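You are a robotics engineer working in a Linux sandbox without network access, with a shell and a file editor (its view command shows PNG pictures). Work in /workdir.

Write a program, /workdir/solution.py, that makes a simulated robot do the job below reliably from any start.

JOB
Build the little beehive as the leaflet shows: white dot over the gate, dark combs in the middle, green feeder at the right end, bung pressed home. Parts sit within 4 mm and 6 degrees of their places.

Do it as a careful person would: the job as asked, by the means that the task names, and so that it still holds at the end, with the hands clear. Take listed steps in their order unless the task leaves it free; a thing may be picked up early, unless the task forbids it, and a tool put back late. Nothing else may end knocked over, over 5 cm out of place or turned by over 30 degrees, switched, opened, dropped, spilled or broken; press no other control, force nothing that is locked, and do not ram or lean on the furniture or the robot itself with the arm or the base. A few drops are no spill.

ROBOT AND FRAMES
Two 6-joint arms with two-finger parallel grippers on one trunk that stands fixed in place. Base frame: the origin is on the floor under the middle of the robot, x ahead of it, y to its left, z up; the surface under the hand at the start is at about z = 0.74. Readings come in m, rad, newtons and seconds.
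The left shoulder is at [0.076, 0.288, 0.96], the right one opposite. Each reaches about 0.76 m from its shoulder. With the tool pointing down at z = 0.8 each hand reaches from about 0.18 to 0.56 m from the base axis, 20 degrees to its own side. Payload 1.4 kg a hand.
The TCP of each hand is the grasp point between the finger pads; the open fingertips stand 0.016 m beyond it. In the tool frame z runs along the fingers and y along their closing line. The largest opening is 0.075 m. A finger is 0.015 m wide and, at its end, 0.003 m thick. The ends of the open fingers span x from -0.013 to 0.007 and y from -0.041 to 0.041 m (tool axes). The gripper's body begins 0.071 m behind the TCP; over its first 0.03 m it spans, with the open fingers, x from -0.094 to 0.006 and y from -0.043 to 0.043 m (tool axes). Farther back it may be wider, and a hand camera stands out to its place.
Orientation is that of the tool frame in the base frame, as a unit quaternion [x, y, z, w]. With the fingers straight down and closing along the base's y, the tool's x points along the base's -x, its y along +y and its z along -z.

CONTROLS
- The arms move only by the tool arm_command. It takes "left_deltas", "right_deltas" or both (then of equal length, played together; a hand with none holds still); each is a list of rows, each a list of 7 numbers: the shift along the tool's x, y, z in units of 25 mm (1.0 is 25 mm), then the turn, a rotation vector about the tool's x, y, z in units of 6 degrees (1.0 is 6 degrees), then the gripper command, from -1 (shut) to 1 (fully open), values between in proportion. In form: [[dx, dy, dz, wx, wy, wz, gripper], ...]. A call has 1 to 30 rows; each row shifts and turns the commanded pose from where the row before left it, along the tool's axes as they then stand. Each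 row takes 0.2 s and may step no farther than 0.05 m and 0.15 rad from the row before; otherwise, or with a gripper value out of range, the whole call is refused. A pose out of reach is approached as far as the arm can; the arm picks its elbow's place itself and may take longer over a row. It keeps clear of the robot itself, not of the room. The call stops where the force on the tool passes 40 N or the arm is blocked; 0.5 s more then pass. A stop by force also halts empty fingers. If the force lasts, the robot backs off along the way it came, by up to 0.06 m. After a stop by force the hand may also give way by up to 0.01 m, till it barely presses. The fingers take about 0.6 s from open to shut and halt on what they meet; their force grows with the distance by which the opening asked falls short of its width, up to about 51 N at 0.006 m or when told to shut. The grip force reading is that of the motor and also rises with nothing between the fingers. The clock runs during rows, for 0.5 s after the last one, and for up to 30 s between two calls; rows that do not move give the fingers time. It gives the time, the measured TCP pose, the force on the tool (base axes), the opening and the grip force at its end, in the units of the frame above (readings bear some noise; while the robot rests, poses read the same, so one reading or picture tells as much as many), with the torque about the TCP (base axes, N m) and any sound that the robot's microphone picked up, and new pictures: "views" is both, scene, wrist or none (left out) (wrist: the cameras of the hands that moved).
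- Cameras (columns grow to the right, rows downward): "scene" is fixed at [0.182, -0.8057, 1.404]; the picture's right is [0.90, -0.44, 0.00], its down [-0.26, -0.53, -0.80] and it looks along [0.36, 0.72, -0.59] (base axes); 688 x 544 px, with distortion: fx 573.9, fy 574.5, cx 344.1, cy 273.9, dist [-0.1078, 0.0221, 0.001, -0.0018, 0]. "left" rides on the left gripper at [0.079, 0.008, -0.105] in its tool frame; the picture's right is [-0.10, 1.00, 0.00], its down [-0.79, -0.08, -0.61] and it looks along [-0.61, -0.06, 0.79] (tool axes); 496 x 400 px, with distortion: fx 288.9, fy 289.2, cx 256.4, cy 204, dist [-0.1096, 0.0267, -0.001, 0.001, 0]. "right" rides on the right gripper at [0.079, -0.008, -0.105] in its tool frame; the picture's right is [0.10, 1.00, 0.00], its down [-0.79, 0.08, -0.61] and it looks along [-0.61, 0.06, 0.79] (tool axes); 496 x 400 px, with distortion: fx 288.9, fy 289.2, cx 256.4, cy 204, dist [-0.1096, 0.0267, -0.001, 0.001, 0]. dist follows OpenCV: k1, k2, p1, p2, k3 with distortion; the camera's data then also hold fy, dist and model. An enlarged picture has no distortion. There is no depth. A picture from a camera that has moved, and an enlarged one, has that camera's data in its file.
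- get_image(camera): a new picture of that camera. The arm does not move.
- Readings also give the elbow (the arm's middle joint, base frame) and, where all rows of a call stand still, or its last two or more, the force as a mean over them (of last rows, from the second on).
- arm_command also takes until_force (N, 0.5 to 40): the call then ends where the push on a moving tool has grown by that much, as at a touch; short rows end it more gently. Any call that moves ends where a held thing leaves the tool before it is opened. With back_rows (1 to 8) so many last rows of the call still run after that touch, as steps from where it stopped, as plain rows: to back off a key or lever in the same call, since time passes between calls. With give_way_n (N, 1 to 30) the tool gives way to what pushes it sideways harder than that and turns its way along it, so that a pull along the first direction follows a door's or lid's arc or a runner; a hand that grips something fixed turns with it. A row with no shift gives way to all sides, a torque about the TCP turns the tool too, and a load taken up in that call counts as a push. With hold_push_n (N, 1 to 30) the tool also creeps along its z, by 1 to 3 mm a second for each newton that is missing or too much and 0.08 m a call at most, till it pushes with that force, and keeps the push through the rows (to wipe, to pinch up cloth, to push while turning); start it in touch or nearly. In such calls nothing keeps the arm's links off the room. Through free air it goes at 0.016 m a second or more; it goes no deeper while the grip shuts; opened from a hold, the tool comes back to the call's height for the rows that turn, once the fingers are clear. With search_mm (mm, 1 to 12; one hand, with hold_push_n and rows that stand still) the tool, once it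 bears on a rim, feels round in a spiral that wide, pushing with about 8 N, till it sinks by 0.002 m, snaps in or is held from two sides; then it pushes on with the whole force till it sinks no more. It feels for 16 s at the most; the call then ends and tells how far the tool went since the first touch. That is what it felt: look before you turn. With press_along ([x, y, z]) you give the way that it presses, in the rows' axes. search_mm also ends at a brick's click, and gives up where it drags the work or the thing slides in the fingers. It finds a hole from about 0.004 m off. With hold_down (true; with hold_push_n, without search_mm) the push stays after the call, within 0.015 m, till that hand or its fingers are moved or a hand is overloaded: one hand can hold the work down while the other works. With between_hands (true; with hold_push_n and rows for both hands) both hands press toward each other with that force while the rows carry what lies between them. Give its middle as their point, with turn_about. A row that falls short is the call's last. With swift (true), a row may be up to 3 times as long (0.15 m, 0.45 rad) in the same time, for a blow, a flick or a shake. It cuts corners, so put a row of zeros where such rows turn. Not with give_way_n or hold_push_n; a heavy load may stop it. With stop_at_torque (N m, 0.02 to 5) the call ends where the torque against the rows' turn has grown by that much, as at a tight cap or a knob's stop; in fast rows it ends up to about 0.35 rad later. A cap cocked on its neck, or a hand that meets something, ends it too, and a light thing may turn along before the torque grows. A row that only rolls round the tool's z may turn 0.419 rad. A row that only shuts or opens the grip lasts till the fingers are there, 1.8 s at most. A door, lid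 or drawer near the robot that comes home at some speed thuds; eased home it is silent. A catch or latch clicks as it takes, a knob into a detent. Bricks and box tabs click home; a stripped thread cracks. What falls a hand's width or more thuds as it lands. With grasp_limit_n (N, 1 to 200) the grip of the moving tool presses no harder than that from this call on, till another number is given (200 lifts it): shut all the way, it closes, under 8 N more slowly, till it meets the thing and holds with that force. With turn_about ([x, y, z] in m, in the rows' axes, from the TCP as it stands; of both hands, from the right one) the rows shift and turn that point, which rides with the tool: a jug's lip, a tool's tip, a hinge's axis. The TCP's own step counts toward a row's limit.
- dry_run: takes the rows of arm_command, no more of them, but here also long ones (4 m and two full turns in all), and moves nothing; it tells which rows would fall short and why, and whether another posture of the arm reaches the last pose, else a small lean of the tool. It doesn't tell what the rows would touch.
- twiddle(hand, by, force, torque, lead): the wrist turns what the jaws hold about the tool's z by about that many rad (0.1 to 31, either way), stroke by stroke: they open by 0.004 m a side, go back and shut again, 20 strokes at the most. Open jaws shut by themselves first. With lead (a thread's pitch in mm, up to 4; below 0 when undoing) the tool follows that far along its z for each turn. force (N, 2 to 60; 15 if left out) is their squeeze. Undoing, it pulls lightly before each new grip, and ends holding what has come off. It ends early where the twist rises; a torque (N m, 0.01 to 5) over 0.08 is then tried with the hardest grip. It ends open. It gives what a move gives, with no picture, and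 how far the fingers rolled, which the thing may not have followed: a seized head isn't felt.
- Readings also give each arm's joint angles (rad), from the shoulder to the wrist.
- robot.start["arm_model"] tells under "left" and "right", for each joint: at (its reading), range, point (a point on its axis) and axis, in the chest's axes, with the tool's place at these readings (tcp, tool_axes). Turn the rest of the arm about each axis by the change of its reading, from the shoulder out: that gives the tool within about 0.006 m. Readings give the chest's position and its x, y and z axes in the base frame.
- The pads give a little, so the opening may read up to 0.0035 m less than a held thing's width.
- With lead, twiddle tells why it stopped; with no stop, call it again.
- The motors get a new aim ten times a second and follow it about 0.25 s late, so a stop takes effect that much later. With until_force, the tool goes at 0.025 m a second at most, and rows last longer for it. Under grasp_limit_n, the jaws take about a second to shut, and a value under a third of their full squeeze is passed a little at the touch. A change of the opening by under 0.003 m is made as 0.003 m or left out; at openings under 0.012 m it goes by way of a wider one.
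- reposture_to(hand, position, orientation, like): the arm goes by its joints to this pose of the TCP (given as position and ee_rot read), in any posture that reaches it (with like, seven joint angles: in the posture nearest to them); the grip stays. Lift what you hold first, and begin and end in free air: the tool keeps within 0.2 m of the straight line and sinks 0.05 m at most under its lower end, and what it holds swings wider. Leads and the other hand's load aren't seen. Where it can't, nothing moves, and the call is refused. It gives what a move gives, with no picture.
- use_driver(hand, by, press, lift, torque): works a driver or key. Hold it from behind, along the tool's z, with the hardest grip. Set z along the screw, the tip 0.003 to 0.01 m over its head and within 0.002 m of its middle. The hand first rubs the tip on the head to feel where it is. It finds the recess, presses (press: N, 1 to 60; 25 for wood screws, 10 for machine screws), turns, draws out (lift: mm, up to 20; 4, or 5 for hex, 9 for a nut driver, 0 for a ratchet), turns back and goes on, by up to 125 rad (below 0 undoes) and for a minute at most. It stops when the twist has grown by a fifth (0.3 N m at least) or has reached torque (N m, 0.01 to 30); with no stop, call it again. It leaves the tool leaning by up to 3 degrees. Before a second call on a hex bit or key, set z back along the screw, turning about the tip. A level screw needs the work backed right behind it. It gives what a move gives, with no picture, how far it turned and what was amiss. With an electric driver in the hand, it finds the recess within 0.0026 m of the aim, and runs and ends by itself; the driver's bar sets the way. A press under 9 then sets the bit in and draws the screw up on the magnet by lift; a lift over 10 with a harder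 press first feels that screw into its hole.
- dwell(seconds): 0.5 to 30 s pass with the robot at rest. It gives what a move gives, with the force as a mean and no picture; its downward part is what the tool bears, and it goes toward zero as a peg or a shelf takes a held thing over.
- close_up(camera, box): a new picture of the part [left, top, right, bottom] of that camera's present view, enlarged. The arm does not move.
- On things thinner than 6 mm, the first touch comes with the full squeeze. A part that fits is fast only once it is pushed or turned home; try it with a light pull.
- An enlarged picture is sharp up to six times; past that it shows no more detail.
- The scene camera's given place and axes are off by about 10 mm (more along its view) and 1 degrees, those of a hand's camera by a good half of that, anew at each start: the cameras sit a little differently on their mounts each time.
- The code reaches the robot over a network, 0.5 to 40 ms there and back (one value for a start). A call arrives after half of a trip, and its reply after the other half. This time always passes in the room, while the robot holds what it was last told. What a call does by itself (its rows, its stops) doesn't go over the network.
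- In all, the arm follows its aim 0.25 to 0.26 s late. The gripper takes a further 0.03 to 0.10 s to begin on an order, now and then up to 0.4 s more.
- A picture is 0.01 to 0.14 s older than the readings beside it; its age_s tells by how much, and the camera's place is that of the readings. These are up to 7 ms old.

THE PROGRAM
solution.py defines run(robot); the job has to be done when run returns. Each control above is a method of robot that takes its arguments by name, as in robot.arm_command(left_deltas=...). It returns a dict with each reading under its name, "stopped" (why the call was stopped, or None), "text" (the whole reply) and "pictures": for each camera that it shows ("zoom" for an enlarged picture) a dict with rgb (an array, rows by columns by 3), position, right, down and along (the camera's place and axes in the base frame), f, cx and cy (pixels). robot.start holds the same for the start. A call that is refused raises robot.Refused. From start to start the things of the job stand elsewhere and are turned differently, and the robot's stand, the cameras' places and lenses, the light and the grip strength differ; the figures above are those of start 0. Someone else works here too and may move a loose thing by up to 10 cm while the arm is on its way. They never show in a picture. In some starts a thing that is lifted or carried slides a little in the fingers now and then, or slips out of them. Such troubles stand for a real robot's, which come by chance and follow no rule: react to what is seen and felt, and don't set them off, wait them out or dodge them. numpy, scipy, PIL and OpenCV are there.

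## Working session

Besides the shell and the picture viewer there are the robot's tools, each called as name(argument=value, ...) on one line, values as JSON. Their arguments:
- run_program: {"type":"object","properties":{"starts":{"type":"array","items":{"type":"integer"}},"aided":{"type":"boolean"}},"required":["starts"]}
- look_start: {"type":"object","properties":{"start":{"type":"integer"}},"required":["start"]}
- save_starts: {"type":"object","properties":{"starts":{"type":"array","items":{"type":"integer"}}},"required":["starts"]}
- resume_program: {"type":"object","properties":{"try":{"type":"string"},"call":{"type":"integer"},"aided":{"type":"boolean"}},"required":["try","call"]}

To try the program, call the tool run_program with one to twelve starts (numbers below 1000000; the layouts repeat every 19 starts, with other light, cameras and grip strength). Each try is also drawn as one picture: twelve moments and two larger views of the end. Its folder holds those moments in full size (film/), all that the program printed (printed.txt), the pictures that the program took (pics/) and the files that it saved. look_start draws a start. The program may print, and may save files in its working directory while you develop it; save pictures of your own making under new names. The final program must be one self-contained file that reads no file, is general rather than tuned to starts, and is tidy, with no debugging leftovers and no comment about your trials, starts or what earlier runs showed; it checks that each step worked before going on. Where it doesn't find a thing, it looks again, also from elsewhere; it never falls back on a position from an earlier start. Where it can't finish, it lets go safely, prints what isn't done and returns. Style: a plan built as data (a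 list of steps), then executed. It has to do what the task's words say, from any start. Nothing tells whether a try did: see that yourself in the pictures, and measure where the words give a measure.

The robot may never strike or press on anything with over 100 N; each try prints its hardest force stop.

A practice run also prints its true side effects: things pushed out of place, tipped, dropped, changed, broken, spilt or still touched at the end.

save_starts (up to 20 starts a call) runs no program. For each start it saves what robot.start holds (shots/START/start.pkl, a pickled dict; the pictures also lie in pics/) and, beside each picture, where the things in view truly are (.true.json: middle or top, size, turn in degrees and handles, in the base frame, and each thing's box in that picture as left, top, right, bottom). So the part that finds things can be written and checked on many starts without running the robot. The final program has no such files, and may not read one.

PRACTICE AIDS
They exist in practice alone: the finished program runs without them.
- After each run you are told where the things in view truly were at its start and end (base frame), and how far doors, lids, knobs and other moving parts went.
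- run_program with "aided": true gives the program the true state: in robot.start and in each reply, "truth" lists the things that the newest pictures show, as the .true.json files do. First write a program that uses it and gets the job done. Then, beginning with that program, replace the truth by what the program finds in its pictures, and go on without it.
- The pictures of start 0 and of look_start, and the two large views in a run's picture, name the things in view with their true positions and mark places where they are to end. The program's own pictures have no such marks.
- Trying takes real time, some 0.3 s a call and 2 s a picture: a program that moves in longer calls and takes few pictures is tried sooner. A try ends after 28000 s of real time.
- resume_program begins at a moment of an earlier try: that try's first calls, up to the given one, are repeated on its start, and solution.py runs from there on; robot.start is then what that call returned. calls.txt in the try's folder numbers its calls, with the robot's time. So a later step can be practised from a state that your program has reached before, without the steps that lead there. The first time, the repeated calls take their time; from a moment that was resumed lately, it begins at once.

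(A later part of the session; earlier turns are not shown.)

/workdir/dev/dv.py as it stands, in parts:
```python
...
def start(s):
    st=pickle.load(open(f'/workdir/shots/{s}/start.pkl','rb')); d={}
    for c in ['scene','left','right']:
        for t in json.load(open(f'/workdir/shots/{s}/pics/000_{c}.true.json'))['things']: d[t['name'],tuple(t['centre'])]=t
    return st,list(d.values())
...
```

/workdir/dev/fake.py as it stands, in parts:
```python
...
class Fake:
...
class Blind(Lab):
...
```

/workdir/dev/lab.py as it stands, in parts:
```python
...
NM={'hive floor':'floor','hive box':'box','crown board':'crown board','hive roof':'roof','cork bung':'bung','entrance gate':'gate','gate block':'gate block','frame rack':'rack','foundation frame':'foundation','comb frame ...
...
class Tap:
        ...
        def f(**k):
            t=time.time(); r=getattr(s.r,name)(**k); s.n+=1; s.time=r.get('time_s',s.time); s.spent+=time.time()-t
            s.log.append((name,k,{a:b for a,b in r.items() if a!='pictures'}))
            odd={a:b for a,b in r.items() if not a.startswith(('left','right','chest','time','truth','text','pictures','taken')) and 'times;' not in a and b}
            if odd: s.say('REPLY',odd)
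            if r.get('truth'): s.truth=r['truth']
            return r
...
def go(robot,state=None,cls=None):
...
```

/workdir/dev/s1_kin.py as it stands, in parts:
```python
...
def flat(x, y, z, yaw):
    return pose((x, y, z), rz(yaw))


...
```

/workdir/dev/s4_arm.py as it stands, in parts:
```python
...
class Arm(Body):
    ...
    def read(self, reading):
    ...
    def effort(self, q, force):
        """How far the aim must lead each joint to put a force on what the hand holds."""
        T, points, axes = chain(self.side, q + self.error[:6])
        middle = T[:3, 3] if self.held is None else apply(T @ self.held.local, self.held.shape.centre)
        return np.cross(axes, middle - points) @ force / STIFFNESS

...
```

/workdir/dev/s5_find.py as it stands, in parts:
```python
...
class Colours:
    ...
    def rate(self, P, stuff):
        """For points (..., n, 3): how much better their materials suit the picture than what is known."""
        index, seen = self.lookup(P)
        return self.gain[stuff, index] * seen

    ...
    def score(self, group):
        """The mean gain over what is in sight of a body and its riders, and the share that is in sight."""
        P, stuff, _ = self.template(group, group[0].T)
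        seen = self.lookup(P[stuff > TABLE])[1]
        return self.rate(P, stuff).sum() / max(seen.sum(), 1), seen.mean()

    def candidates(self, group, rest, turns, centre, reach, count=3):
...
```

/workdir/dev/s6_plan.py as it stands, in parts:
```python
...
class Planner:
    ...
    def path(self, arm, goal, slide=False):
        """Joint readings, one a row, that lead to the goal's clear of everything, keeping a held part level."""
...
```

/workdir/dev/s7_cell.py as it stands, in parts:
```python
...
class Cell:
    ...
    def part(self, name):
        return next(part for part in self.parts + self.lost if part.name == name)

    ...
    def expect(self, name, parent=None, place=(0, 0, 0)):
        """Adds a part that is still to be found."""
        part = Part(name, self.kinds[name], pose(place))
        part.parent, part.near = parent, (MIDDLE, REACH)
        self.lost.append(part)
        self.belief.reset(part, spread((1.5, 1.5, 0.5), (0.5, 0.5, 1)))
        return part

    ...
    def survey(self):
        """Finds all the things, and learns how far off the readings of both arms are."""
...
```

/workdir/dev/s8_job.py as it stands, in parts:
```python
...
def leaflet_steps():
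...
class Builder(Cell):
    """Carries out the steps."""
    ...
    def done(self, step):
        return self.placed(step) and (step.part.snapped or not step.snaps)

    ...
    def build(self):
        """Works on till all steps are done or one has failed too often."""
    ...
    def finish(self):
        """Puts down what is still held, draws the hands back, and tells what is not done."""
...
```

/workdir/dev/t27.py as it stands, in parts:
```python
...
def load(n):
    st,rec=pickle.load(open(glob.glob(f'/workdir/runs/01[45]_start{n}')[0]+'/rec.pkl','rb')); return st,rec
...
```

```bash
cd /workdir/dev; cat s8_job.py
```

```text
from s7_cell import *  #dev

# ---------------------------------------------------------------- the job


class Mouth:
    """A tight spot, met `height` above the seat by the part's section at `level`. All in mm."""

    def __init__(self, height, within, level=0, aside=(0, 0)):
        self.height, self.within, self.key = height / 1000, within, pose((0, 0, level / 1000))
        self.aside = np.array(aside) / 1000


class Step:
    """Put a part of this name on the one named `on`, at this place (mm), by way of these tight spots.

    `force` (N) sets it down; a part that `snaps` is then pressed home; one that `covers` shuts in those before it.
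    """

    def __init__(self, name, on=None, place=(0, 0, 0), mouths=(), force=2.0, snaps=False, covers=False):
        self.name, self.on, self.place, self.mouths = name, on, pose(np.array(place) / 1000), mouths
        self.force, self.snaps, self.covers = force, snaps, covers
        self.part, self.rounds, self.failures = None, 0, 0


def slot(name, k):
    return Step(name, "box", (34 * (k - 3.5), 0, 11.3), [Mouth(86, (2.0, 1.5)), Mouth(13.5, (1.5, 0.5), level=85)])


def leaflet_steps():
    return [Step("floor"),
            Step("gate", "floor", (0, -68, 18.5), [Mouth(17.5, (0.6, 1.0))]),
            Step("box", "floor", (0, 17.3, 17.7), [Mouth(18, (1.2, 0.8), aside=(0, 1.7))], covers=True),
            slot("comb", 3), slot("comb", 4),
            slot("foundation", 1), slot("foundation", 2), slot("foundation", 5),
            slot("feeder", 6),
            Step("crown board", "box", (0, 0, 110), [Mouth(0, (0.8, 0.8))], force=0, covers=True),
            Step("bung", "crown board", (0, 0, 10.5), [Mouth(14, (0.8, 0.8))], snaps=True),
            Step("roof", "box", (0, 0, 98), [Mouth(21, (1.2, 1.2)), Mouth(0, (0.8, 0.8))], force=0, covers=True)]


HOVER = 0.007
RETRIES = np.array([(0, 0), (0, 0), (0, 1), (0, -1), (1, 0), (-1, 0)]) * 0.001
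LOOSE = (3, 3, 5, 2.5, 2.5, 2.5)
FINGERTIP = pose((0.0069, 0, 0.016))
PUSHES = (6, 12, 16, 19, 22, 25, 28)
MOST_ROUNDS = 12


class Builder(Cell):
    """Carries out the steps."""

    def __init__(self, robot, steps):
        super().__init__(robot)
        self.steps, self.site, self.sliding, self.grasp = steps, None, False, None

    def holder(self):
        return next((arm for arm in self.arms.values() if arm.held), None)

    def check_grip(self, arm):
        if arm.gap < 0.003:
            raise Mishap(f"the {arm.held.name} slipped out")

    def carry(self, arm, T):
        """Takes the held part to a pose."""
        self.travel(arm, T @ inv(arm.held.local), self.sliding)
        self.check_grip(arm)

    # ------------------------------------------------------------ taking and leaving

    def close_on(self, arm, part, g, G):
        """Goes down over a grasp and shuts the fingers."""
        arm.settle(raised(part.T @ G, 0.04), LOOSE, tries=3)
        arm.glide(part.T @ G)
        miss = arm.settle(part.T @ G, (2.5, 1.5, 1.8, 2, 2, 2), tries=5)
        self.note("at grasp", miss_of(arm.T, part.T @ G))  #dev
        if miss > 3:
            raise Mishap(f"the fingers did not get to the {part.name}")
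        arm.grip(0.0)
        self.note("gap", arm.gap)  #dev
        if not -0.005 < arm.gap - part.kind.width[g] < 0.006:
            self.doubt(part, spread(4, 3))
            raise Mishap(f"the fingers missed the {part.name}")

    def hold(self, arm, part):
        if part.parent not in self.arms.values():
            part.haunts.append((part.parent, part.local))
        part.attach(arm)
        arm.held = part
        self.belief.reset(part, self.in_hand(arm, 2.5, 2.5))
        arm.unsettle(spread(1.5, 0.4))

    def take(self, part, hand, g, skew):
        arm, kind, support = self.arms[hand], part.kind, part.parent
        self.park(self.arms[OTHER[hand]])
        pivot = pose(kind.G[g, :3, 3])
        G = pivot @ flat(0, 0, 0, skew) @ inv(pivot) @ kind.G[g]
        self.grasp, arm.opening = (part, hand, g), OPEN if skew else kind.opening[g]
        self.travel(arm, raised(part.T @ G, 0.04))
        self.look(arm, part)
        self.close_on(arm, part, g, G)
        self.hold(arm, part)
        self.sliding = kind.slide[g]
        if skew:
            part.local = inv(kind.G[g])
            self.doubt(part, self.in_hand(arm, 5, 1) + spread(0, (0, 0, 12)))
            arm.relax(arm.q)
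            self.look(arm, part)
        if support is not None:
            self.doubt(support.line()[-1], FLAT)
        if not self.sliding:
            arm.servo.bear(kind.weight)
            arm.glide(raised(arm.T, kind.rise))
            self.check_grip(arm)
            self.look(arm, part)

    def let_go(self, arm, q, play, support=None):
        part = arm.held
        arm.relax(q)
        self.check_grip(arm)
        arm.grip(min(arm.gap + play, OPEN))
        part.attach(support)
        arm.held, self.sliding = None, False
        if support is None:
            part.T = flat(*part.T[:2, 3], TABLE_Z, yaw_of(part.T))
        self.belief.reset(part, 16 * FLAT if support is None else spread(3, 2))
        arm.unsettle(spread(1.5, 0.4))

    def back_off(self, arm):
        """Draws the hand up, as far as the arm reaches."""
        for height in (0.045, 0.03, 0.02):
            if arm.joints_for(raised(arm.T, height))[1] > 0:
                return arm.glide(raised(arm.T, height), learn=False)

    def pass_over(self, part, station, hand, g):
        giver, arm, kind = self.holder(), self.arms[hand], part.kind
        self.park(arm)
        self.carry(giver, station)
        giver.settle(station, (6, 6, 6, 2, 2, 3), part.local, tries=3)
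        self.look(giver, part)
        self.grasp, arm.opening = (part, hand, g), kind.opening[g]
        self.travel(arm, raised(part.T @ kind.G[g], 0.04))
        self.look(arm, part)
        self.close_on(arm, part, g, kind.G[g])
        giver.held = None
        self.hold(arm, part)
        giver.relax(giver.q)
        arm.relax(arm.q, kind.weight)
        giver.grip(kind.opening[g] + 0.01)
        self.back_off(giver)
        self.park(giver)
        self.check_grip(arm)
        self.look(arm, part)

    def set_down(self, part, station):
        """Puts the held part on the table."""
        arm = self.holder()
        if self.sliding:
            self.carry(arm, raised(station, 0.002))
            arm.settle(station, (5, 5, 9, 5, 5, 2), part.local, tries=3)
        else:
            self.carry(arm, raised(station, 0.025))
            self.look(arm, part)
            arm.settle(raised(station, 0.02), (4, 4, 6, 1.5, 1.5, 2), part.local, tries=4)
            arm.glide(raised(station, -0.004) @ inv(part.local), 0.006, learn=False)
        self.let_go(arm, arm.q, 0.02)
        self.back_off(arm)
        self.look(arm, part)

    # ------------------------------------------------------------ fitting parts together

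    def enter(self, part, support, place, mouth):
        """Aims the held part at a tight spot by sight, and dips it in."""
        arm = self.holder()

        def height():
            return (part.T @ mouth.key - support.T @ place @ mouth.key)[2, 3] - mouth.height

        for shift in RETRIES:
            entry = shifted(place, np.r_[mouth.aside + shift, mouth.height])
            if abs(height() - HOVER) > 0.005:
                arm.glide(support.T @ raised(entry, HOVER + 0.001) @ inv(part.local), 0.008, learn=False)
            for _ in range(3):
                self.look(arm, part, support)
                before = arm.q
                off = arm.settle(support.T @ entry @ mouth.key, mouth.within + (3, 1.1, 1.1, 0.7), part.local @ mouth.key, hover=HOVER)
                self.note("aimed", np.array([off]), twist(support.T @ entry @ mouth.key, part.T @ mouth.key), part, support)  #dev
                if np.abs(arm.q - before).max() < 0.025 and off < 1.5:
                    break
            q, above = arm.q, height()
            for depth in (0.008, 0.017):
                arm.dip(q, part.local @ mouth.key, above + depth)
                self.check_grip(arm)
                self.note("dipped", twist(support.T @ entry @ mouth.key, part.T @ mouth.key), part, support)  #dev
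                if height() < (-0.005 if mouth.height else 0.0):
                    return
            if not mouth.height and height() < 0.002:
                return
        raise Mishap(f"the {part.name} does not go in")

    def seat(self, part, step, support, place):
        """Brings the held part over its place, passes it through the tight spots, and sets it down."""
        arm, over = self.holder(), raised(place, part.kind.rise + 0.006)
        self.carry(arm, support.T @ over)
        part.haunts.append((support, place))
        if part.kind.rise > step.mouths[0].height + 0.015:
            self.look(arm, part, support)
            arm.settle(support.T @ over, (3, 3, 6, 1.5, 1.5, 1.5), part.local, tries=3)
        for mouth in step.mouths:
            self.enter(part, support, place, mouth)
        q = arm.q
        if step.force:
            arm.glide(support.T @ place @ inv(part.local), 0.005, learn=False)
            q = arm.joints_for(support.T @ place @ inv(part.local))[0]
            self.note("down", twist(support.T @ place, part.T), part, support)  #dev
            arm.press(step.force, q)
            self.note("pressed", twist(support.T @ place, part.T), part, support)  #dev
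        self.doubt(support.line()[-1], FLAT)
        self.let_go(arm, q, 0.008, support)
        part.local = blend(part.local, place, 0.7)
        self.back_off(arm)
        self.look(arm, part, support)
        self.note("left", twist(support.T @ place, part.T), part, support)  #dev

    def press_home(self, part):
        """Presses on a part's top with the shut fingertips, ever harder, till it snaps in."""
        cost = self.planner.picking(part, part.T[None])[0]
        h, g = np.unravel_index(cost.argmin(), cost.shape)
        arm = self.arms[HANDS[h]]
        self.park(self.arms[OTHER[arm.side]])
        self.grasp, arm.opening = (part, arm.side, g), 0.0
        touch = pose(part.shape.hi[2] * UP, part.kind.G[g, :3, :3]) @ inv(FINGERTIP)
        self.travel(arm, raised(part.T @ touch, 0.02))
        self.look(arm, part, part.parent)
        arm.settle(raised(part.T @ touch, 0.008), (2, 2, 3, 3, 3, 3), tries=5)
        arm.glide(part.T @ touch, 0.004, learn=False)
        q, self.heard = arm.joints_for(part.T @ touch)[0], ""
        try:
            for force in PUSHES:
                arm.press(force, q)
                self.note("push", force, miss_of(arm.T, part.T @ touch), part, part.parent)  #dev
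                if "snap" in self.heard:
                    break
        finally:
            part.snapped = "snap" in self.heard
        arm.relax(q)
        self.doubt(part.parent, FLAT)
        self.back_off(arm)
        self.look(arm, part, part.parent)

    # ------------------------------------------------------------ working through the steps

    def choose_site(self):
        pool, places, jobs = list(self.parts), {None: np.eye(4)}, []
        for step in self.steps:
            step.part = next(part for part in pool if part.name == step.name)
            pool.remove(step.part)
            places[step.name] = places[step.on] @ step.place
            jobs.append((step.part, places[step.name]))
        self.site = self.planner.site(jobs)

    def goal(self, step):
        return self.site if step.on is None else self.part(step.on).T @ step.place

    def placed(self, step):
        part = step.part
        if part not in self.parts or part.parent in self.arms.values():
            return False
        if step.on is None:
            return len(self.group(part)) > 1 or (np.array(gap(self.site, part.T)) < (0.015, 0.1)).all()
        misses = np.abs([twist(goal, part.T) for goal in part.kind.copies(self.goal(step))])
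        return (misses < np.r_[[0.003] * 3, np.radians([4, 4, 4 if part.kind.turns < 3 else 12])]).all(1).any()

    def done(self, step):
        return self.placed(step) and (step.part.snapped or not step.snaps)

    def due(self):
        """The step to work on: that of the part in hand, or else the first one that is open and not shut in."""
        first = max([k for k, step in enumerate(self.steps) if step.covers and self.done(step)], default=0)
        open_steps = [step for step in self.steps[first:] if not self.done(step)]
        return next(iter([step for step in self.steps if step.part.parent in self.arms.values()] + open_steps), None)

    def advance(self, step):
        """Plans a part's way to its place, and carries it out up to where the part is next put down."""
        part = step.part
        if self.placed(step):
            return self.press_home(part)
        moves = self.planner.route(part, self.goal(step), self.holder() is not None and step.failures % 3 == 2)
        self.note("route", part, moves)  #dev
        if moves is None:
            raise Mishap(f"the {part.name} is out of reach")
        for move in moves:
            if move[0] == "take":
                self.take(part, *move[1:])
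            elif move[0] == "pass":
                self.pass_over(part, *move[1:])
            elif move is moves[-1] and step.on is not None:
                support = self.part(step.on)
                places = part.kind.copies(step.place)
                return self.seat(part, step, support, min(places, key=lambda place: gap(support.T @ place, move[1])[1]))
            else:
                return self.set_down(part, move[1])

    def recover(self, mishap):
        """Gets the hands clear after a mishap, and notes what has to be sought."""
        if self.grasp and not isinstance(mishap, Astray):
            self.planner.shun(*self.grasp)
        self.grasp = None
        for arm in sorted(self.arms.values(), key=lambda arm: arm.held is not None):
            part = arm.held
            if part and arm.gap < 0.003:
                self.lose(part)
                arm.held, self.sliding = None, False
                arm.servo.bear(0.0)
            elif part and self.sliding:
                self.let_go(arm, arm.q, 0.02)
            if not arm.held and not arm.opening:
                arm.grip(min(max(arm.gap, 0.016) + 0.014, OPEN))
            for _ in range(3):
                if self.planner.clearance(arm) < 0.012:
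                    self.back_off(arm)
        if isinstance(mishap, Astray) and mishap.part in self.parts and mishap.part.parent not in self.arms.values():
            self.lose(mishap.part)

    def build(self):
        """Works on till all steps are done or one has failed too often."""
        mishap, step, setbacks = None, None, 0
        while setbacks < 40:
            try:
                if mishap:
                    self.recover(mishap)
                mishap = None
                self.search()
                if any(part.name != "leaflet" for part in self.lost):
                    return
                if self.site is None:
                    self.planner.map_table()
                    self.choose_site()
                step = self.due()
                if step is None or step.rounds == MOST_ROUNDS:
                    return
                step.rounds += 1
                self.keep()  #dev
                self.advance(step)
            except (Mishap, self.robot.Refused) as error:
                self.note("MISHAP", error)  #dev
                mishap, setbacks = error, setbacks + 1
                if step:
                    step.failures += 1

    def keep(self):  #dev
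        pass  #dev

    def finish(self):
        """Puts down what is still held, draws the hands back, and tells what is not done."""
        for _ in range(4):
            try:
                arm = self.holder()
                if arm:
                    self.set_down(arm.held, self.planner.refuge(arm))
                for arm in self.arms.values():
                    self.park(arm)
                break
            except (Mishap, self.robot.Refused) as error:
                with contextlib.suppress(Mishap, self.robot.Refused):
                    self.recover(error)
        for part in self.lost:
            print(f"Not found: the {part.name}")
        undone = [step.name for step in self.steps if not self.done(step)]
        print("Not done: " + ", ".join(undone) if undone else "The beehive is built.")
```

```bash
cd /workdir/dev; cat lab.py fake.py sh.py
```

```text
# development harness
from s8_job import *
from dv import overlay, wire
import pickle, time, traceback
np.set_printoptions(precision=1,suppress=True,linewidth=200)
MM=np.array([1e3,1e3,1e3,57.3,57.3,57.3])
NM={'hive floor':'floor','hive box':'box','crown board':'crown board','hive roof':'roof','cork bung':'bung','entrance gate':'gate','gate block':'gate block','frame rack':'rack','foundation frame':'foundation','comb frame':'comb','frame feeder':'feeder','leaflet':'leaflet'}
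def fm(T): return f'({T[0,3]*1000:.0f},{T[1,3]*1000:.0f},{T[2,3]*1000:.0f},{math.degrees(yaw_of(T)):.0f})'
def show(part,r):
    if r is None: return 'NONE'
    k=part.kind; o=''
    def gr(h,g): return f"{h[0]}{math.degrees(math.acos(-k.G[g][2,2])):.0f}{'s' if k.slide[g] else ''}{np.round(k.G[g][:2,3]*1e3).astype(int)}"
    for m in r:
        if m[0]=='take': o+=gr(m[1],m[2])+(f'~{math.degrees(m[3]):.0f}' if m[3] else '')
        if m[0]=='put': o+='>'+fm(m[1])
        if m[0]=='pass': o+='='+fm(m[1])+gr(m[2],m[3])
    return o
class Tap:
    """records all calls"""
    def __init__(s,robot): s.r=robot; s.start=robot.start; s.Refused=robot.Refused; s.log=[]; s.n=0; s.truth={}; s.time=0; s.spent=0
    def __getattr__(s,name):
        def f(**k):
            t=time.time(); r=getattr(s.r,name)(**k); s.n+=1; s.time=r.get('time_s',s.time); s.spent+=time.time()-t
            s.log.append((name,k,{a:b for a,b in r.items() if a!='pictures'}))
            odd={a:b for a,b in r.items() if not a.startswith(('left','right','chest','time','truth','text','pictures','taken')) and 'times;' not in a and b}
            if odd: s.say('REPLY',odd)
            if r.get('truth'): s.truth=r['truth']
            return r
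        return f
class Lab(Builder):
    def __init__(s,robot):
        s.f=open('log.txt','w'); s.n=0; s.t0=time.time(); s.tap=Tap(robot); s.tap.say=s.say; super().__init__(s.tap,leaflet_steps())
    def say(s,*a): print(f'[{s.tap.n} {s.tap.time:.0f}s {time.time()-s.t0:.0f}]',*a,file=s.f,flush=True)
    def note(s,tag,*w):
        if tag=='fit':
            F,views,rated,bad=w
            s.snaps=getattr(s,'snaps',[])+[(s.n+k,v.camera.T,v.camera.name,v.f,v.c,v.dist,[(p.name,p.T) for p in s.parts+s.robot_bodies()]) for k,v in enumerate(views)]
            for v in views: cv2.imwrite(f'r{s.n:03d}.jpg',v.rgb[...,::-1],[1,95]); cv2.imwrite(f'o{s.n:03d}.jpg',overlay(v,F.edges)[...,::-1]); s.n+=1
            moved=[f'{b.name[:4]}{twist(st,b.local)*MM}' for b,st in zip(F.free,F.start) if gap(st,b.local)[0]>.002 or gap(st,b.local)[1]>.025]
            s.say(f'  o{s.n-len(views)}',' '.join(f'{p.name[:3]}:{q:.1f}/{n}' for p,(q,n) in rated.items() if n>=10 and (q<.6 or isinstance(p.parent,Arm))),*moved,'BAD' if bad else '',*[p.name for p in bad])
        elif tag in('candidate','tried'): s.say(tag,w[0].name,fm(w[0].T),*[f'{x:.2f}' for x in w[1:]])
        elif tag=='route': s.say('ROUTE',w[0].name,fm(w[0].T),show(*w),f'{s.planner.last:.1f}')
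        elif len(w)>2 and isinstance(w[-1],Part):
            s.say(tag,*[x*MM if x.shape==(6,) else x for x in w[:-2]],'| err',s.err(*w[-2:]))
        else: s.say(tag,*[x*MM if isinstance(x,np.ndarray) and x.shape==(6,) else x for x in w])
    def true(s,p):
        c=apply(p.T,p.shape.centre); T=[t for t in s.tap.truth if NM.get(t['name'])==p.name]
        return min(T,key=lambda t:np.linalg.norm(t['centre']-c)) if T else None
    def err(s,p,o):
        a,b=s.true(p),s.true(o)
        if not a or not b: return ''
        d=(apply(p.T,p.shape.centre)-apply(o.T,o.shape.centre))-(np.array(a['centre'])-b['centre'])
        return f"{d@o.T[:3,:3]*1e3} t{a['tilt']}"
    def keep(s):
        d={k:v for k,v in s.__dict__.items() if k not in('f','tap','robot','t0','last','n')}
        for a in s.arms.values(): a.robot=a.on_reply=None
        pickle.dump(d,open(f'state{s.tap.n}.pkl','wb'))
        for a in s.arms.values(): a.robot,a.on_reply=s.tap,s.on_reply
    @classmethod
    def restore(cls,robot,path):
        s=cls.__new__(cls); s.__dict__.update(pickle.load(open(path,'rb'))); s.f=open('log.txt','w'); s.n=0; s.t0=time.time(); s.robot=s.tap=Tap(robot); s.tap.say=s.say; s.tap.n=int(path.split('state')[-1][:-4])
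        for a in s.arms.values(): a.robot,a.on_reply=s.tap,s.on_reply
        return s
    def from_truth(s):
        for arm in s.arms.values(): s.park(arm)
        v=View(s.picture('scene'),s.scene); T=list(s.tap.truth); have={t['name'] for t in T}; T+=[t for t in s.tap.start['truth'] if t['name'] not in have]
        s.say([t['name'] for t in T])
        for t in sorted(T,key=lambda t:t['name'] not in('frame rack','gate block')):
            if t['name'] in NM:
                n=NM[t['name']]; s.add(n,flat(*t['centre'][:2],t['foot_top_z'][0],math.radians(t['yaw'])),FLAT,s.part('rack') if n in('comb','foundation','feeder') else s.part('gate block') if n=='gate' else None)
        if not any(p.name=='leaflet' for p in s.parts):
            c=Colours(v,s.robot_bodies()).candidates(s.kinds['leaflet'].shape,pose((0,0,.74)),1,np.array([.85,.05]),(.25,.4)); s.add('leaflet',c[0][1],FLAT*400)
        s.say([p.name for p in s.parts]); s.fit([v]); s.planner.map_table()
    def report(s,truth):
        o=''
        for p in s.parts:
            T=[t for t in truth if NM.get(t['name'])==p.name]
            if T and p.name!='leaflet':
                c=apply(p.T,p.shape.centre); t=min(T,key=lambda t:np.linalg.norm(t['centre']-c))
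                o+=f" {p.name[:3]} {np.linalg.norm(c-t['centre'])*1e3:.0f},{math.degrees(wrap(yaw_of(p.T)-math.radians(t['yaw']),2*math.pi/p.kind.turns)):.0f}"+(f'[{p.sureness:.0f}]' if p.sureness<1e9 else '')
        return o+' LOST '*bool(s.lost)+' '.join(p.name for p in s.lost)
    def save(s):
        s.say('robot calls took',round(s.tap.spent)); pickle.dump((s.tap.start,[(n,k,{a:b for a,b in r.items() if a!='pictures'}) for n,k,r in s.tap.log]),open('log.pkl','wb')); pickle.dump(s.snaps,open('snaps.pkl','wb'))
def go(robot,state=None,cls=None):
    cls=cls or Lab
    c=cls.restore(robot,state) if state else cls(robot)
    try:
        if not state: c.survey(); c.say('FOUND',c.report(robot.start.get('truth',[])))
        c.build(); c.finish(); c.say('END',[s.name for s in c.steps if not c.done(s)])
    except Exception: c.say(traceback.format_exc())
    finally: c.save()
# kinematic stand-in: no pictures, friction dead band
from lab import *
from dv import start
import sys
class Fake:
    Refused=Exception
    def __init__(s,st):
        s.start=st; s.q={h:joints_of(h,st[h+'_joint angles']) for h in SIDE}; s.cmd={h:fk(h,s.q[h]) for h in SIDE}; s.gap={h:.075 for h in SIDE}; s.t=0; s.cell=None
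    def arm_command(s,**k):
        for h in SIDE:
            a=s.cell.arms[h]
            for row in k.get(h+'_deltas',[]):
                assert np.linalg.norm(row[:3])<=2 and np.linalg.norm(row[3:6])*math.radians(6)<=.15
                s.cmd[h]=s.cmd[h]@nudge(np.r_[np.array(row[:3])*.025,np.array(row[3:6])*math.radians(6)]); aim=ik(h,s.cmd[h])[0]
                if a.held: aim=aim-a.effort(s.q[h],a.push+(a.servo.x[30]>0)*a.held.kind.weight*UP)
                f=np.array([5,17,15,12,10,11])/1e3; s.q[h]=np.clip(s.q[h],aim-f,aim+f); s.t+=.2
                s.gap[h]=(row[6]+1)/2*.075 if row[6]>-1 else s.cell.width
        r={'stopped':None,'time_s':s.t}
        for h in SIDE:
            q=s.q[h]; g=-SIDE[h]; T=fk(h,q)
            r.update({h+'_joint angles':[g*q[0],q[1],0,q[2],q[3],g*q[4]+math.pi/2,g*q[5]],h+'_position':T[:3,3],h+'_ee_rot':Rotation.from_matrix(T[:3,:3]).as_quat(),h+'_finger_gap':s.gap[h]})
        return r
class Blind(Lab):
    def look(s,*a,**k): pass
    def close_on(s,arm,part,g,G): s.width=part.kind.width[g]; super().close_on(arm,part,g,G)
def make(n):
    st,T=start(n); f=Fake(st); c=f.cell=Blind(f); c.f=open(f'/tmp/fake{n}.txt','w'); c.snaps=[]
    for t in sorted(T,key=lambda t:t['name'] not in('frame rack','gate block')):
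        if t['name'] in NM and t['name']!='leaflet':
            k=NM[t['name']]; c.add(k,flat(*t['centre'][:2],t['foot_top_z'][0],math.radians(t['yaw'])),FLAT,c.part('rack') if k in('comb','foundation','feeder') else c.part('gate block') if k=='gate' else None)
    c.add('leaflet',pickle.load(open('/tmp/leaf.pkl','rb'))[n],FLAT); c.planner.map_table()
    return c
if __name__=='__main__':
  for n in eval(sys.argv[1]):
    t=time.time()
    try:
        c=make(n)
        for a in c.arms.values(): c.park(a)
        c.survey(); c.steps=leaflet_steps(); c.choose_site(c.steps)
        for step in c.steps:
            for k in range(4):
                if c.done(step): break
                c.advance(step)
        print(n,'ok',[s.name for s in c.steps if not c.done(s)],c.tap.n,round(time.time()-t))
    except Exception: print(n,traceback.format_exc()[-700:])
import sys,cv2
sys.path.insert(0,'/workdir/dev')
from sheet import sheet
run=sys.argv[1]; idx=eval(sys.argv[2]); cols=int(sys.argv[3]) if len(sys.argv)>3 else 3; w=int(sys.argv[4]) if len(sys.argv)>4 else 520
import glob
run=glob.glob(f'/workdir/runs/{run}*')[0]
sheet([(i,cv2.imread(f'{run}/o{i:03d}.jpg')[...,::-1]) for i in idx if glob.glob(f'{run}/o{i:03d}.jpg')],'/tmp/s.png',cols,w)
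```

```bash
cd /workdir/dev; cat >> s8_job.py <<'EOF'


def run(robot):
    builder = Builder(robot, leaflet_steps())
    builder.survey()
    builder.build()
    builder.finish()
EOF
python3 - <<'EOF'
import re
s=open('s5_find.py').read()
s=s.replace("""        return self.rate(P, stuff).sum() / max(seen.sum(), 1), seen.mean()
""","""        return self.rate(P, stuff).sum() / max(seen.sum(), 1), seen.sum() / max(len(seen), 1)
""")
open('s5_find.py','w').write(s)
s=open('fake.py').read()
s=s.replace("if a.held: aim=aim-a.effort(s.q[h],a.push+(a.servo.x[30]>0)*a.held.kind.weight*UP)","if a.held: aim=aim-a.effort(s.q[h],(a.servo.x[30]>0)*a.held.kind.weight*UP)")
s=s.replace("s.gap[h]=(row[6]+1)/2*.075 if row[6]>-1 else s.cell.width","s.gap[h]=(row[6]+1)/2*.075 if row[6]>-1 else s.cell.width")
s=s.replace("class Fake:\n    Refused=Exception","class Ref(Exception): pass\nclass Fake:\n    Refused=Ref")
s=s.replace("r={'stopped':None,'time_s':s.t}","r={'stopped':None,'time_s':s.t,'heard':'snap' if s.cell.pressing else ''}")
s=s[:s.index("class Blind")]+'''class Blind(Lab):
    pressing=False; width=0
    def look(s,*a,**k): pass
    def keep(s): pass
    def close_on(s,arm,part,g,G): s.width=part.kind.width[g]; super().close_on(arm,part,g,G)
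    def press_home(s,part): s.pressing=True; super().press_home(part); s.pressing=False
    def seat(s,part,step,support,place): super().seat(part,step,support,place); part.local=place
    def add(c,name,T,parent=None):
        p=c.expect(name); c.lost.remove(p); c.parts.append(p); p.parent=parent; p.T=T; p.sureness=np.inf
def make(n):
    st,T=start(n); f=Fake(st); c=f.cell=Blind(f); c.f=open(f'/tmp/fake{n}.txt','w'); c.snaps=[]
    for t in sorted(T,key=lambda t:t['name'] not in('frame rack','gate block')):
        if t['name'] in NM and t['name']!='leaflet':
            k=NM[t['name']]; c.add(k,flat(*t['centre'][:2],t['foot_top_z'][0],math.radians(t['yaw'])),c.part('rack') if k in('comb','foundation','feeder') else c.part('gate block') if k=='gate' else None)
    c.add('leaflet',pickle.load(open('/tmp/leaf.pkl','rb'))[n])
    return c
if __name__=='__main__':
  import os; os.chdir('/tmp')
  for n in eval(sys.argv[1]):
    t=time.time()
    try:
        c=make(n)
        c.build(); c.finish()
        print(n,'ok',[s.name for s in c.steps if not c.done(s)],c.tap.n,round(time.time()-t),flush=True)
    except Exception: print(n,traceback.format_exc()[-900:])
'''
open('fake.py','w').write(s)
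EOF
ls /tmp/leaf.pkl; export OMP_NUM_THREADS=1 OPENBLAS_NUM_THREADS=1; timeout 500 python3 fake.py "[1,4]"
```

```text
/tmp/leaf.pkl
1 ); c.finish()
    ~~~~~~~^^
  File "/workdir/dev/s8_job.py", line 344, in build
    self.advance(step)
    ~~~~~~~~~~~~^^^^^^
  File "/workdir/dev/s8_job.py", line 287, in advance
    return self.press_home(part)
           ~~~~~~~~~~~~~~~^^^^^^
  File "/workdir/dev/fake.py", line 29, in press_home
    def press_home(s,part): s.pressing=True; super().press_home(part); s.pressing=False
                                             ~~~~~~~~~~~~~~~~~~^^^^^^
  File "/workdir/dev/s8_job.py", line 241, in press_home
    self.note("push", force, miss_of(arm.T, part.T @ touch), part, part.parent)  #dev
    ~~~~~~~~~^^^^^^^^^^^^^^^^^^^^^^^^^^^^^^^^^^^^^^^^^^^^^^^^^^^^^^^^^^^^^^^^^^
  File "/workdir/dev/lab.py", line 44, in note
    s.say(tag,*[x*MM if x.shape==(6,) else x for x in w[:-2]],'| err',s.err(*w[-2:]))
                        ^^^^^^^
AttributeError: 'int' object has no attribute 'shape'

4 ); c.finish()
    ~~~~~~~^^
  File "/workdir/dev/s8_job.py", line 344, in build
    self.advance(step)
    ~~~~~~~~~~~~^^^^^^
  File "/workdir/dev/s8_job.py", line 287, in advance
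    return self.press_home(part)
           ~~~~~~~~~~~~~~~^^^^^^
  File "/workdir/dev/fake.py", line 29, in press_home
    def press_home(s,part): s.pressing=True; super().press_home(part); s.pressing=False
                                             ~~~~~~~~~~~~~~~~~~^^^^^^
  File "/workdir/dev/s8_job.py", line 241, in press_home
    self.note("push", force, miss_of(arm.T, part.T @ touch), part, part.parent)  #dev
    ~~~~~~~~~^^^^^^^^^^^^^^^^^^^^^^^^^^^^^^^^^^^^^^^^^^^^^^^^^^^^^^^^^^^^^^^^^^
  File "/workdir/dev/lab.py", line 44, in note
    s.say(tag,*[x*MM if x.shape==(6,) else x for x in w[:-2]],'| err',s.err(*w[-2:]))
                        ^^^^^^^
AttributeError: 'int' object has no attribute 'shape'
```

```bash
cd /workdir/dev; sed -i 's/s.say(tag,\*\[x\*MM if x.shape==(6,) else x for x in w\[:-2\]\]/s.say(tag,*[x*MM if np.shape(x)==(6,) else x for x in w[:-2]]/' lab.py
cat > ../solution.py <<'EOF'
import sys; sys.path.insert(0,'/workdir/dev')
from lab import *
def run(robot): go(robot)
EOF
export OMP_NUM_THREADS=1 OPENBLAS_NUM_THREADS=1; (timeout 550 python3 fake.py "[1,3,4,6]" > /tmp/a.txt &  timeout 550 python3 fake.py "[7,12,16,17]" > /tmp/b.txt; wait); cat /tmp/a.txt /tmp/b.txt; grep -h "ROUTE\|MISHAP" /tmp/fake4.txt
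```

```text
The beehive is built.
1 ok [] 208 46
The beehive is built.
3 ok [] 273 66
The beehive is built.
4 ok [] 238 66
The beehive is built.
6 ok [] 239 53
The beehive is built.
7 ok [] 204 43
The beehive is built.
12 ok [] 220 56
Not done: bung, roof
16 ok ['bung', 'roof'] 229 79
The beehive is built.
17 ok [] 239 60
[0 0s 22] ROUTE floor (670,3,740,98) r45s[-125  -15]>(634,29,740,42) 2.8
[14 32s 25] ROUTE gate (472,191,746,-118) r54[0 0]>(678,-21,758,-138) 1.3
[29 56s 26] ROUTE box (700,332,740,70) l62[-34  66]>(621,43,758,42) 2.4
[47 98s 29] ROUTE comb (460,-175,749,-93) l62[0 0]>(609,31,769,-138) 1.7
[64 125s 31] ROUTE comb (451,-339,749,-93) r45[  0 -28]=(350,-60,870,-20)l54[ 0 28]>(634,54,769,42) 10.0
[94 191s 36] ROUTE foundation (462,-134,749,-93) l54[0 0]>(558,-15,769,-138) 1.3
[110 216s 39] ROUTE foundation (455,-257,749,-93) r45[  0 -28]=(350,-60,870,-20)l54[ 0 28]>(583,8,769,42) 10.0
[139 280s 44] ROUTE foundation (453,-298,749,-93) r45[  0 -28]=(350,-60,870,-20)l54[ 0 28]>(659,77,769,42) 10.0
[168 344s 49] ROUTE feeder (458,-216,749,-93) l70[  0 -14]>(684,100,769,-138) 2.5
[185 377s 51] ROUTE crown board (471,385,740,-80) l45[0 0]>(621,43,868,-138) 0.9
[197 403s 56] ROUTE bung (437,-5,740,174) l45[0 0]>(621,43,878,102) 0.9
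[217 435s 60] ROUTE roof (702,-339,740,90) r62[32  0]~40>(621,43,856,-138) 9.6
```

```bash
grep -h "ROUTE\|MISHAP" /tmp/fake16.txt | tail -30
```

```text
[94 179s 35] ROUTE comb (506,-347,749,-98) r45[  0 -28]=(350,-60,870,0)l54[ 0 28]>(664,-4,769,65) 10.0
[125 252s 37] ROUTE foundation (534,-144,749,-98) l62[0 0]>(706,89,769,-115) 1.7
[141 278s 40] ROUTE foundation (517,-265,749,-98) r45[  0 -28]=(350,-60,870,0)l54[ 0 28]>(692,58,769,65) 10.0
[174 351s 42] ROUTE foundation (511,-306,749,-98) r70[  0 -14]>(649,-35,769,-115) 2.3
[194 396s 44] ROUTE feeder (523,-225,749,-98) r62[0 0]>(635,-66,769,-115) 1.7
[211 424s 47] ROUTE crown board (512,395,740,-91) l54[0 0]>(671,12,868,-115) 2.5
[227 467s 53] ROUTE bung (500,25,740,134) NONE 2.5
[227 467s 53] MISHAP the bung is out of reach
[227 467s 55] ROUTE bung (500,25,740,134) NONE 2.5
[227 467s 55] MISHAP the bung is out of reach
[227 467s 57] ROUTE bung (500,25,740,134) NONE 2.5
[227 467s 57] MISHAP the bung is out of reach
[227 467s 60] ROUTE bung (500,25,740,134) NONE 2.5
[227 467s 60] MISHAP the bung is out of reach
[227 467s 62] ROUTE bung (500,25,740,134) NONE 2.5
[227 467s 62] MISHAP the bung is out of reach
[227 467s 64] ROUTE bung (500,25,740,134) NONE 2.5
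[227 467s 64] MISHAP the bung is out of reach
[227 467s 67] ROUTE bung (500,25,740,134) NONE 2.5
[227 467s 67] MISHAP the bung is out of reach
[227 467s 69] ROUTE bung (500,25,740,134) NONE 2.5
[227 467s 69] MISHAP the bung is out of reach
[227 467s 72] ROUTE bung (500,25,740,134) NONE 2.5
[227 467s 72] MISHAP the bung is out of reach
[227 467s 74] ROUTE bung (500,25,740,134) NONE 2.5
[227 467s 74] MISHAP the bung is out of reach
[227 467s 76] ROUTE bung (500,25,740,134) NONE 2.5
[227 467s 76] MISHAP the bung is out of reach
[227 467s 78] ROUTE bung (500,25,740,134) NONE 2.5
[227 467s 78] MISHAP the bung is out of reach
```

run_program(starts=[39,42], aided=true)

```text
start 39: the program ran to its end; ended at 876 s after 491 calls; force stops 0; side effects: none; picture: runs/016_start39/film.png
truly, at the start (base frame, m): hive floor middle [0.567, -0.016, 0.758], turned 9.0 degrees; entrance gate middle [0.359, 0.118, 0.765], turned -87.0 degrees; hive box middle [0.586, 0.338, 0.795], turned 88.0 degrees; foundation frame middle [0.362, -0.202, 0.797], turned -88.0 degrees; foundation frame middle [0.366, -0.325, 0.797], turned -88.0 degrees; comb frame middle [0.363, -0.243, 0.797], turned -88.0 degrees; comb frame middle [0.369, -0.407, 0.797], turned -88.0 degrees; foundation frame middle [0.368, -0.366, 0.797], turned -88.0 degrees; frame feeder middle [0.365, -0.284, 0.797], turned -88.0 degrees; crown board middle [0.396, 0.323, 0.752], turned -88.0 degrees; hive roof middle [0.582, -0.344, 0.785], turned -79.0 degrees; cork bung middle [0.353, -0.035, 0.755], turned 42.0 degrees; frame rack middle [0.365, -0.305, 0.789], turned -88.0 degrees; gate block middle [0.359, 0.118, 0.748], turned -87.0 degrees
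truly, at the end (base frame, m): hive floor middle [0.494, -0.01, 0.758], turned 88.0 degrees; hive box middle [0.476, -0.01, 0.813], turned 88.0 degrees; comb frame middle [0.476, -0.026, 0.817], turned -92.0 degrees; crown board middle [0.477, -0.01, 0.88], turned -92.0 degrees; hive roof middle [0.478, -0.008, 0.901], turned 88.0 degrees; frame rack middle [0.367, -0.305, 0.789], turned -88.0 degrees
The beehive is built.

start 42: the program ran to its end; ended at 1237 s after 688 calls; force stops 0; side effects: none; picture: runs/016_start42/film.png
truly, at the start (base frame, m): hive floor middle [0.67, 0.003, 0.758], turned 98.0 degrees; entrance gate middle [0.472, 0.191, 0.765], turned -118.0 degrees; hive box middle [0.7, 0.332, 0.795], turned 70.0 degrees; foundation frame middle [0.462, -0.134, 0.797], turned -93.0 degrees; foundation frame middle [0.455, -0.257, 0.797], turned -93.0 degrees; comb frame middle [0.46, -0.175, 0.797], turned -93.0 degrees; comb frame middle [0.451, -0.339, 0.797], turned -93.0 degrees; foundation frame middle [0.453, -0.298, 0.797], turned -93.0 degrees; frame feeder middle [0.458, -0.216, 0.797], turned -93.0 degrees; crown board middle [0.471, 0.385, 0.752], turned -80.0 degrees; hive roof middle [0.702, -0.339, 0.785], turned 90.0 degrees; cork bung middle [0.437, -0.005, 0.755], turned 174.0 degrees; gate block middle [0.472, 0.191, 0.748], turned -118.0 degrees; frame rack middle [0.457, -0.236, 0.789], turned -93.0 degrees
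truly, at the end (base frame, m): hive floor middle [0.601, 0.036, 0.758], turned 122.0 degrees; hive box middle [0.586, 0.027, 0.813], turned 122.0 degrees; crown board middle [0.585, 0.027, 0.88], turned -58.0 degrees; hive roof middle [0.702, -0.339, 0.785], turned 90.0 degrees; cork bung middle [0.586, 0.026, 0.894], turned 96.0 degrees; gate block middle [0.472, 0.191, 0.748], turned -118.0 degrees; frame rack middle [0.458, -0.236, 0.789], turned -93.0 degrees
Not done: bung, roof
```

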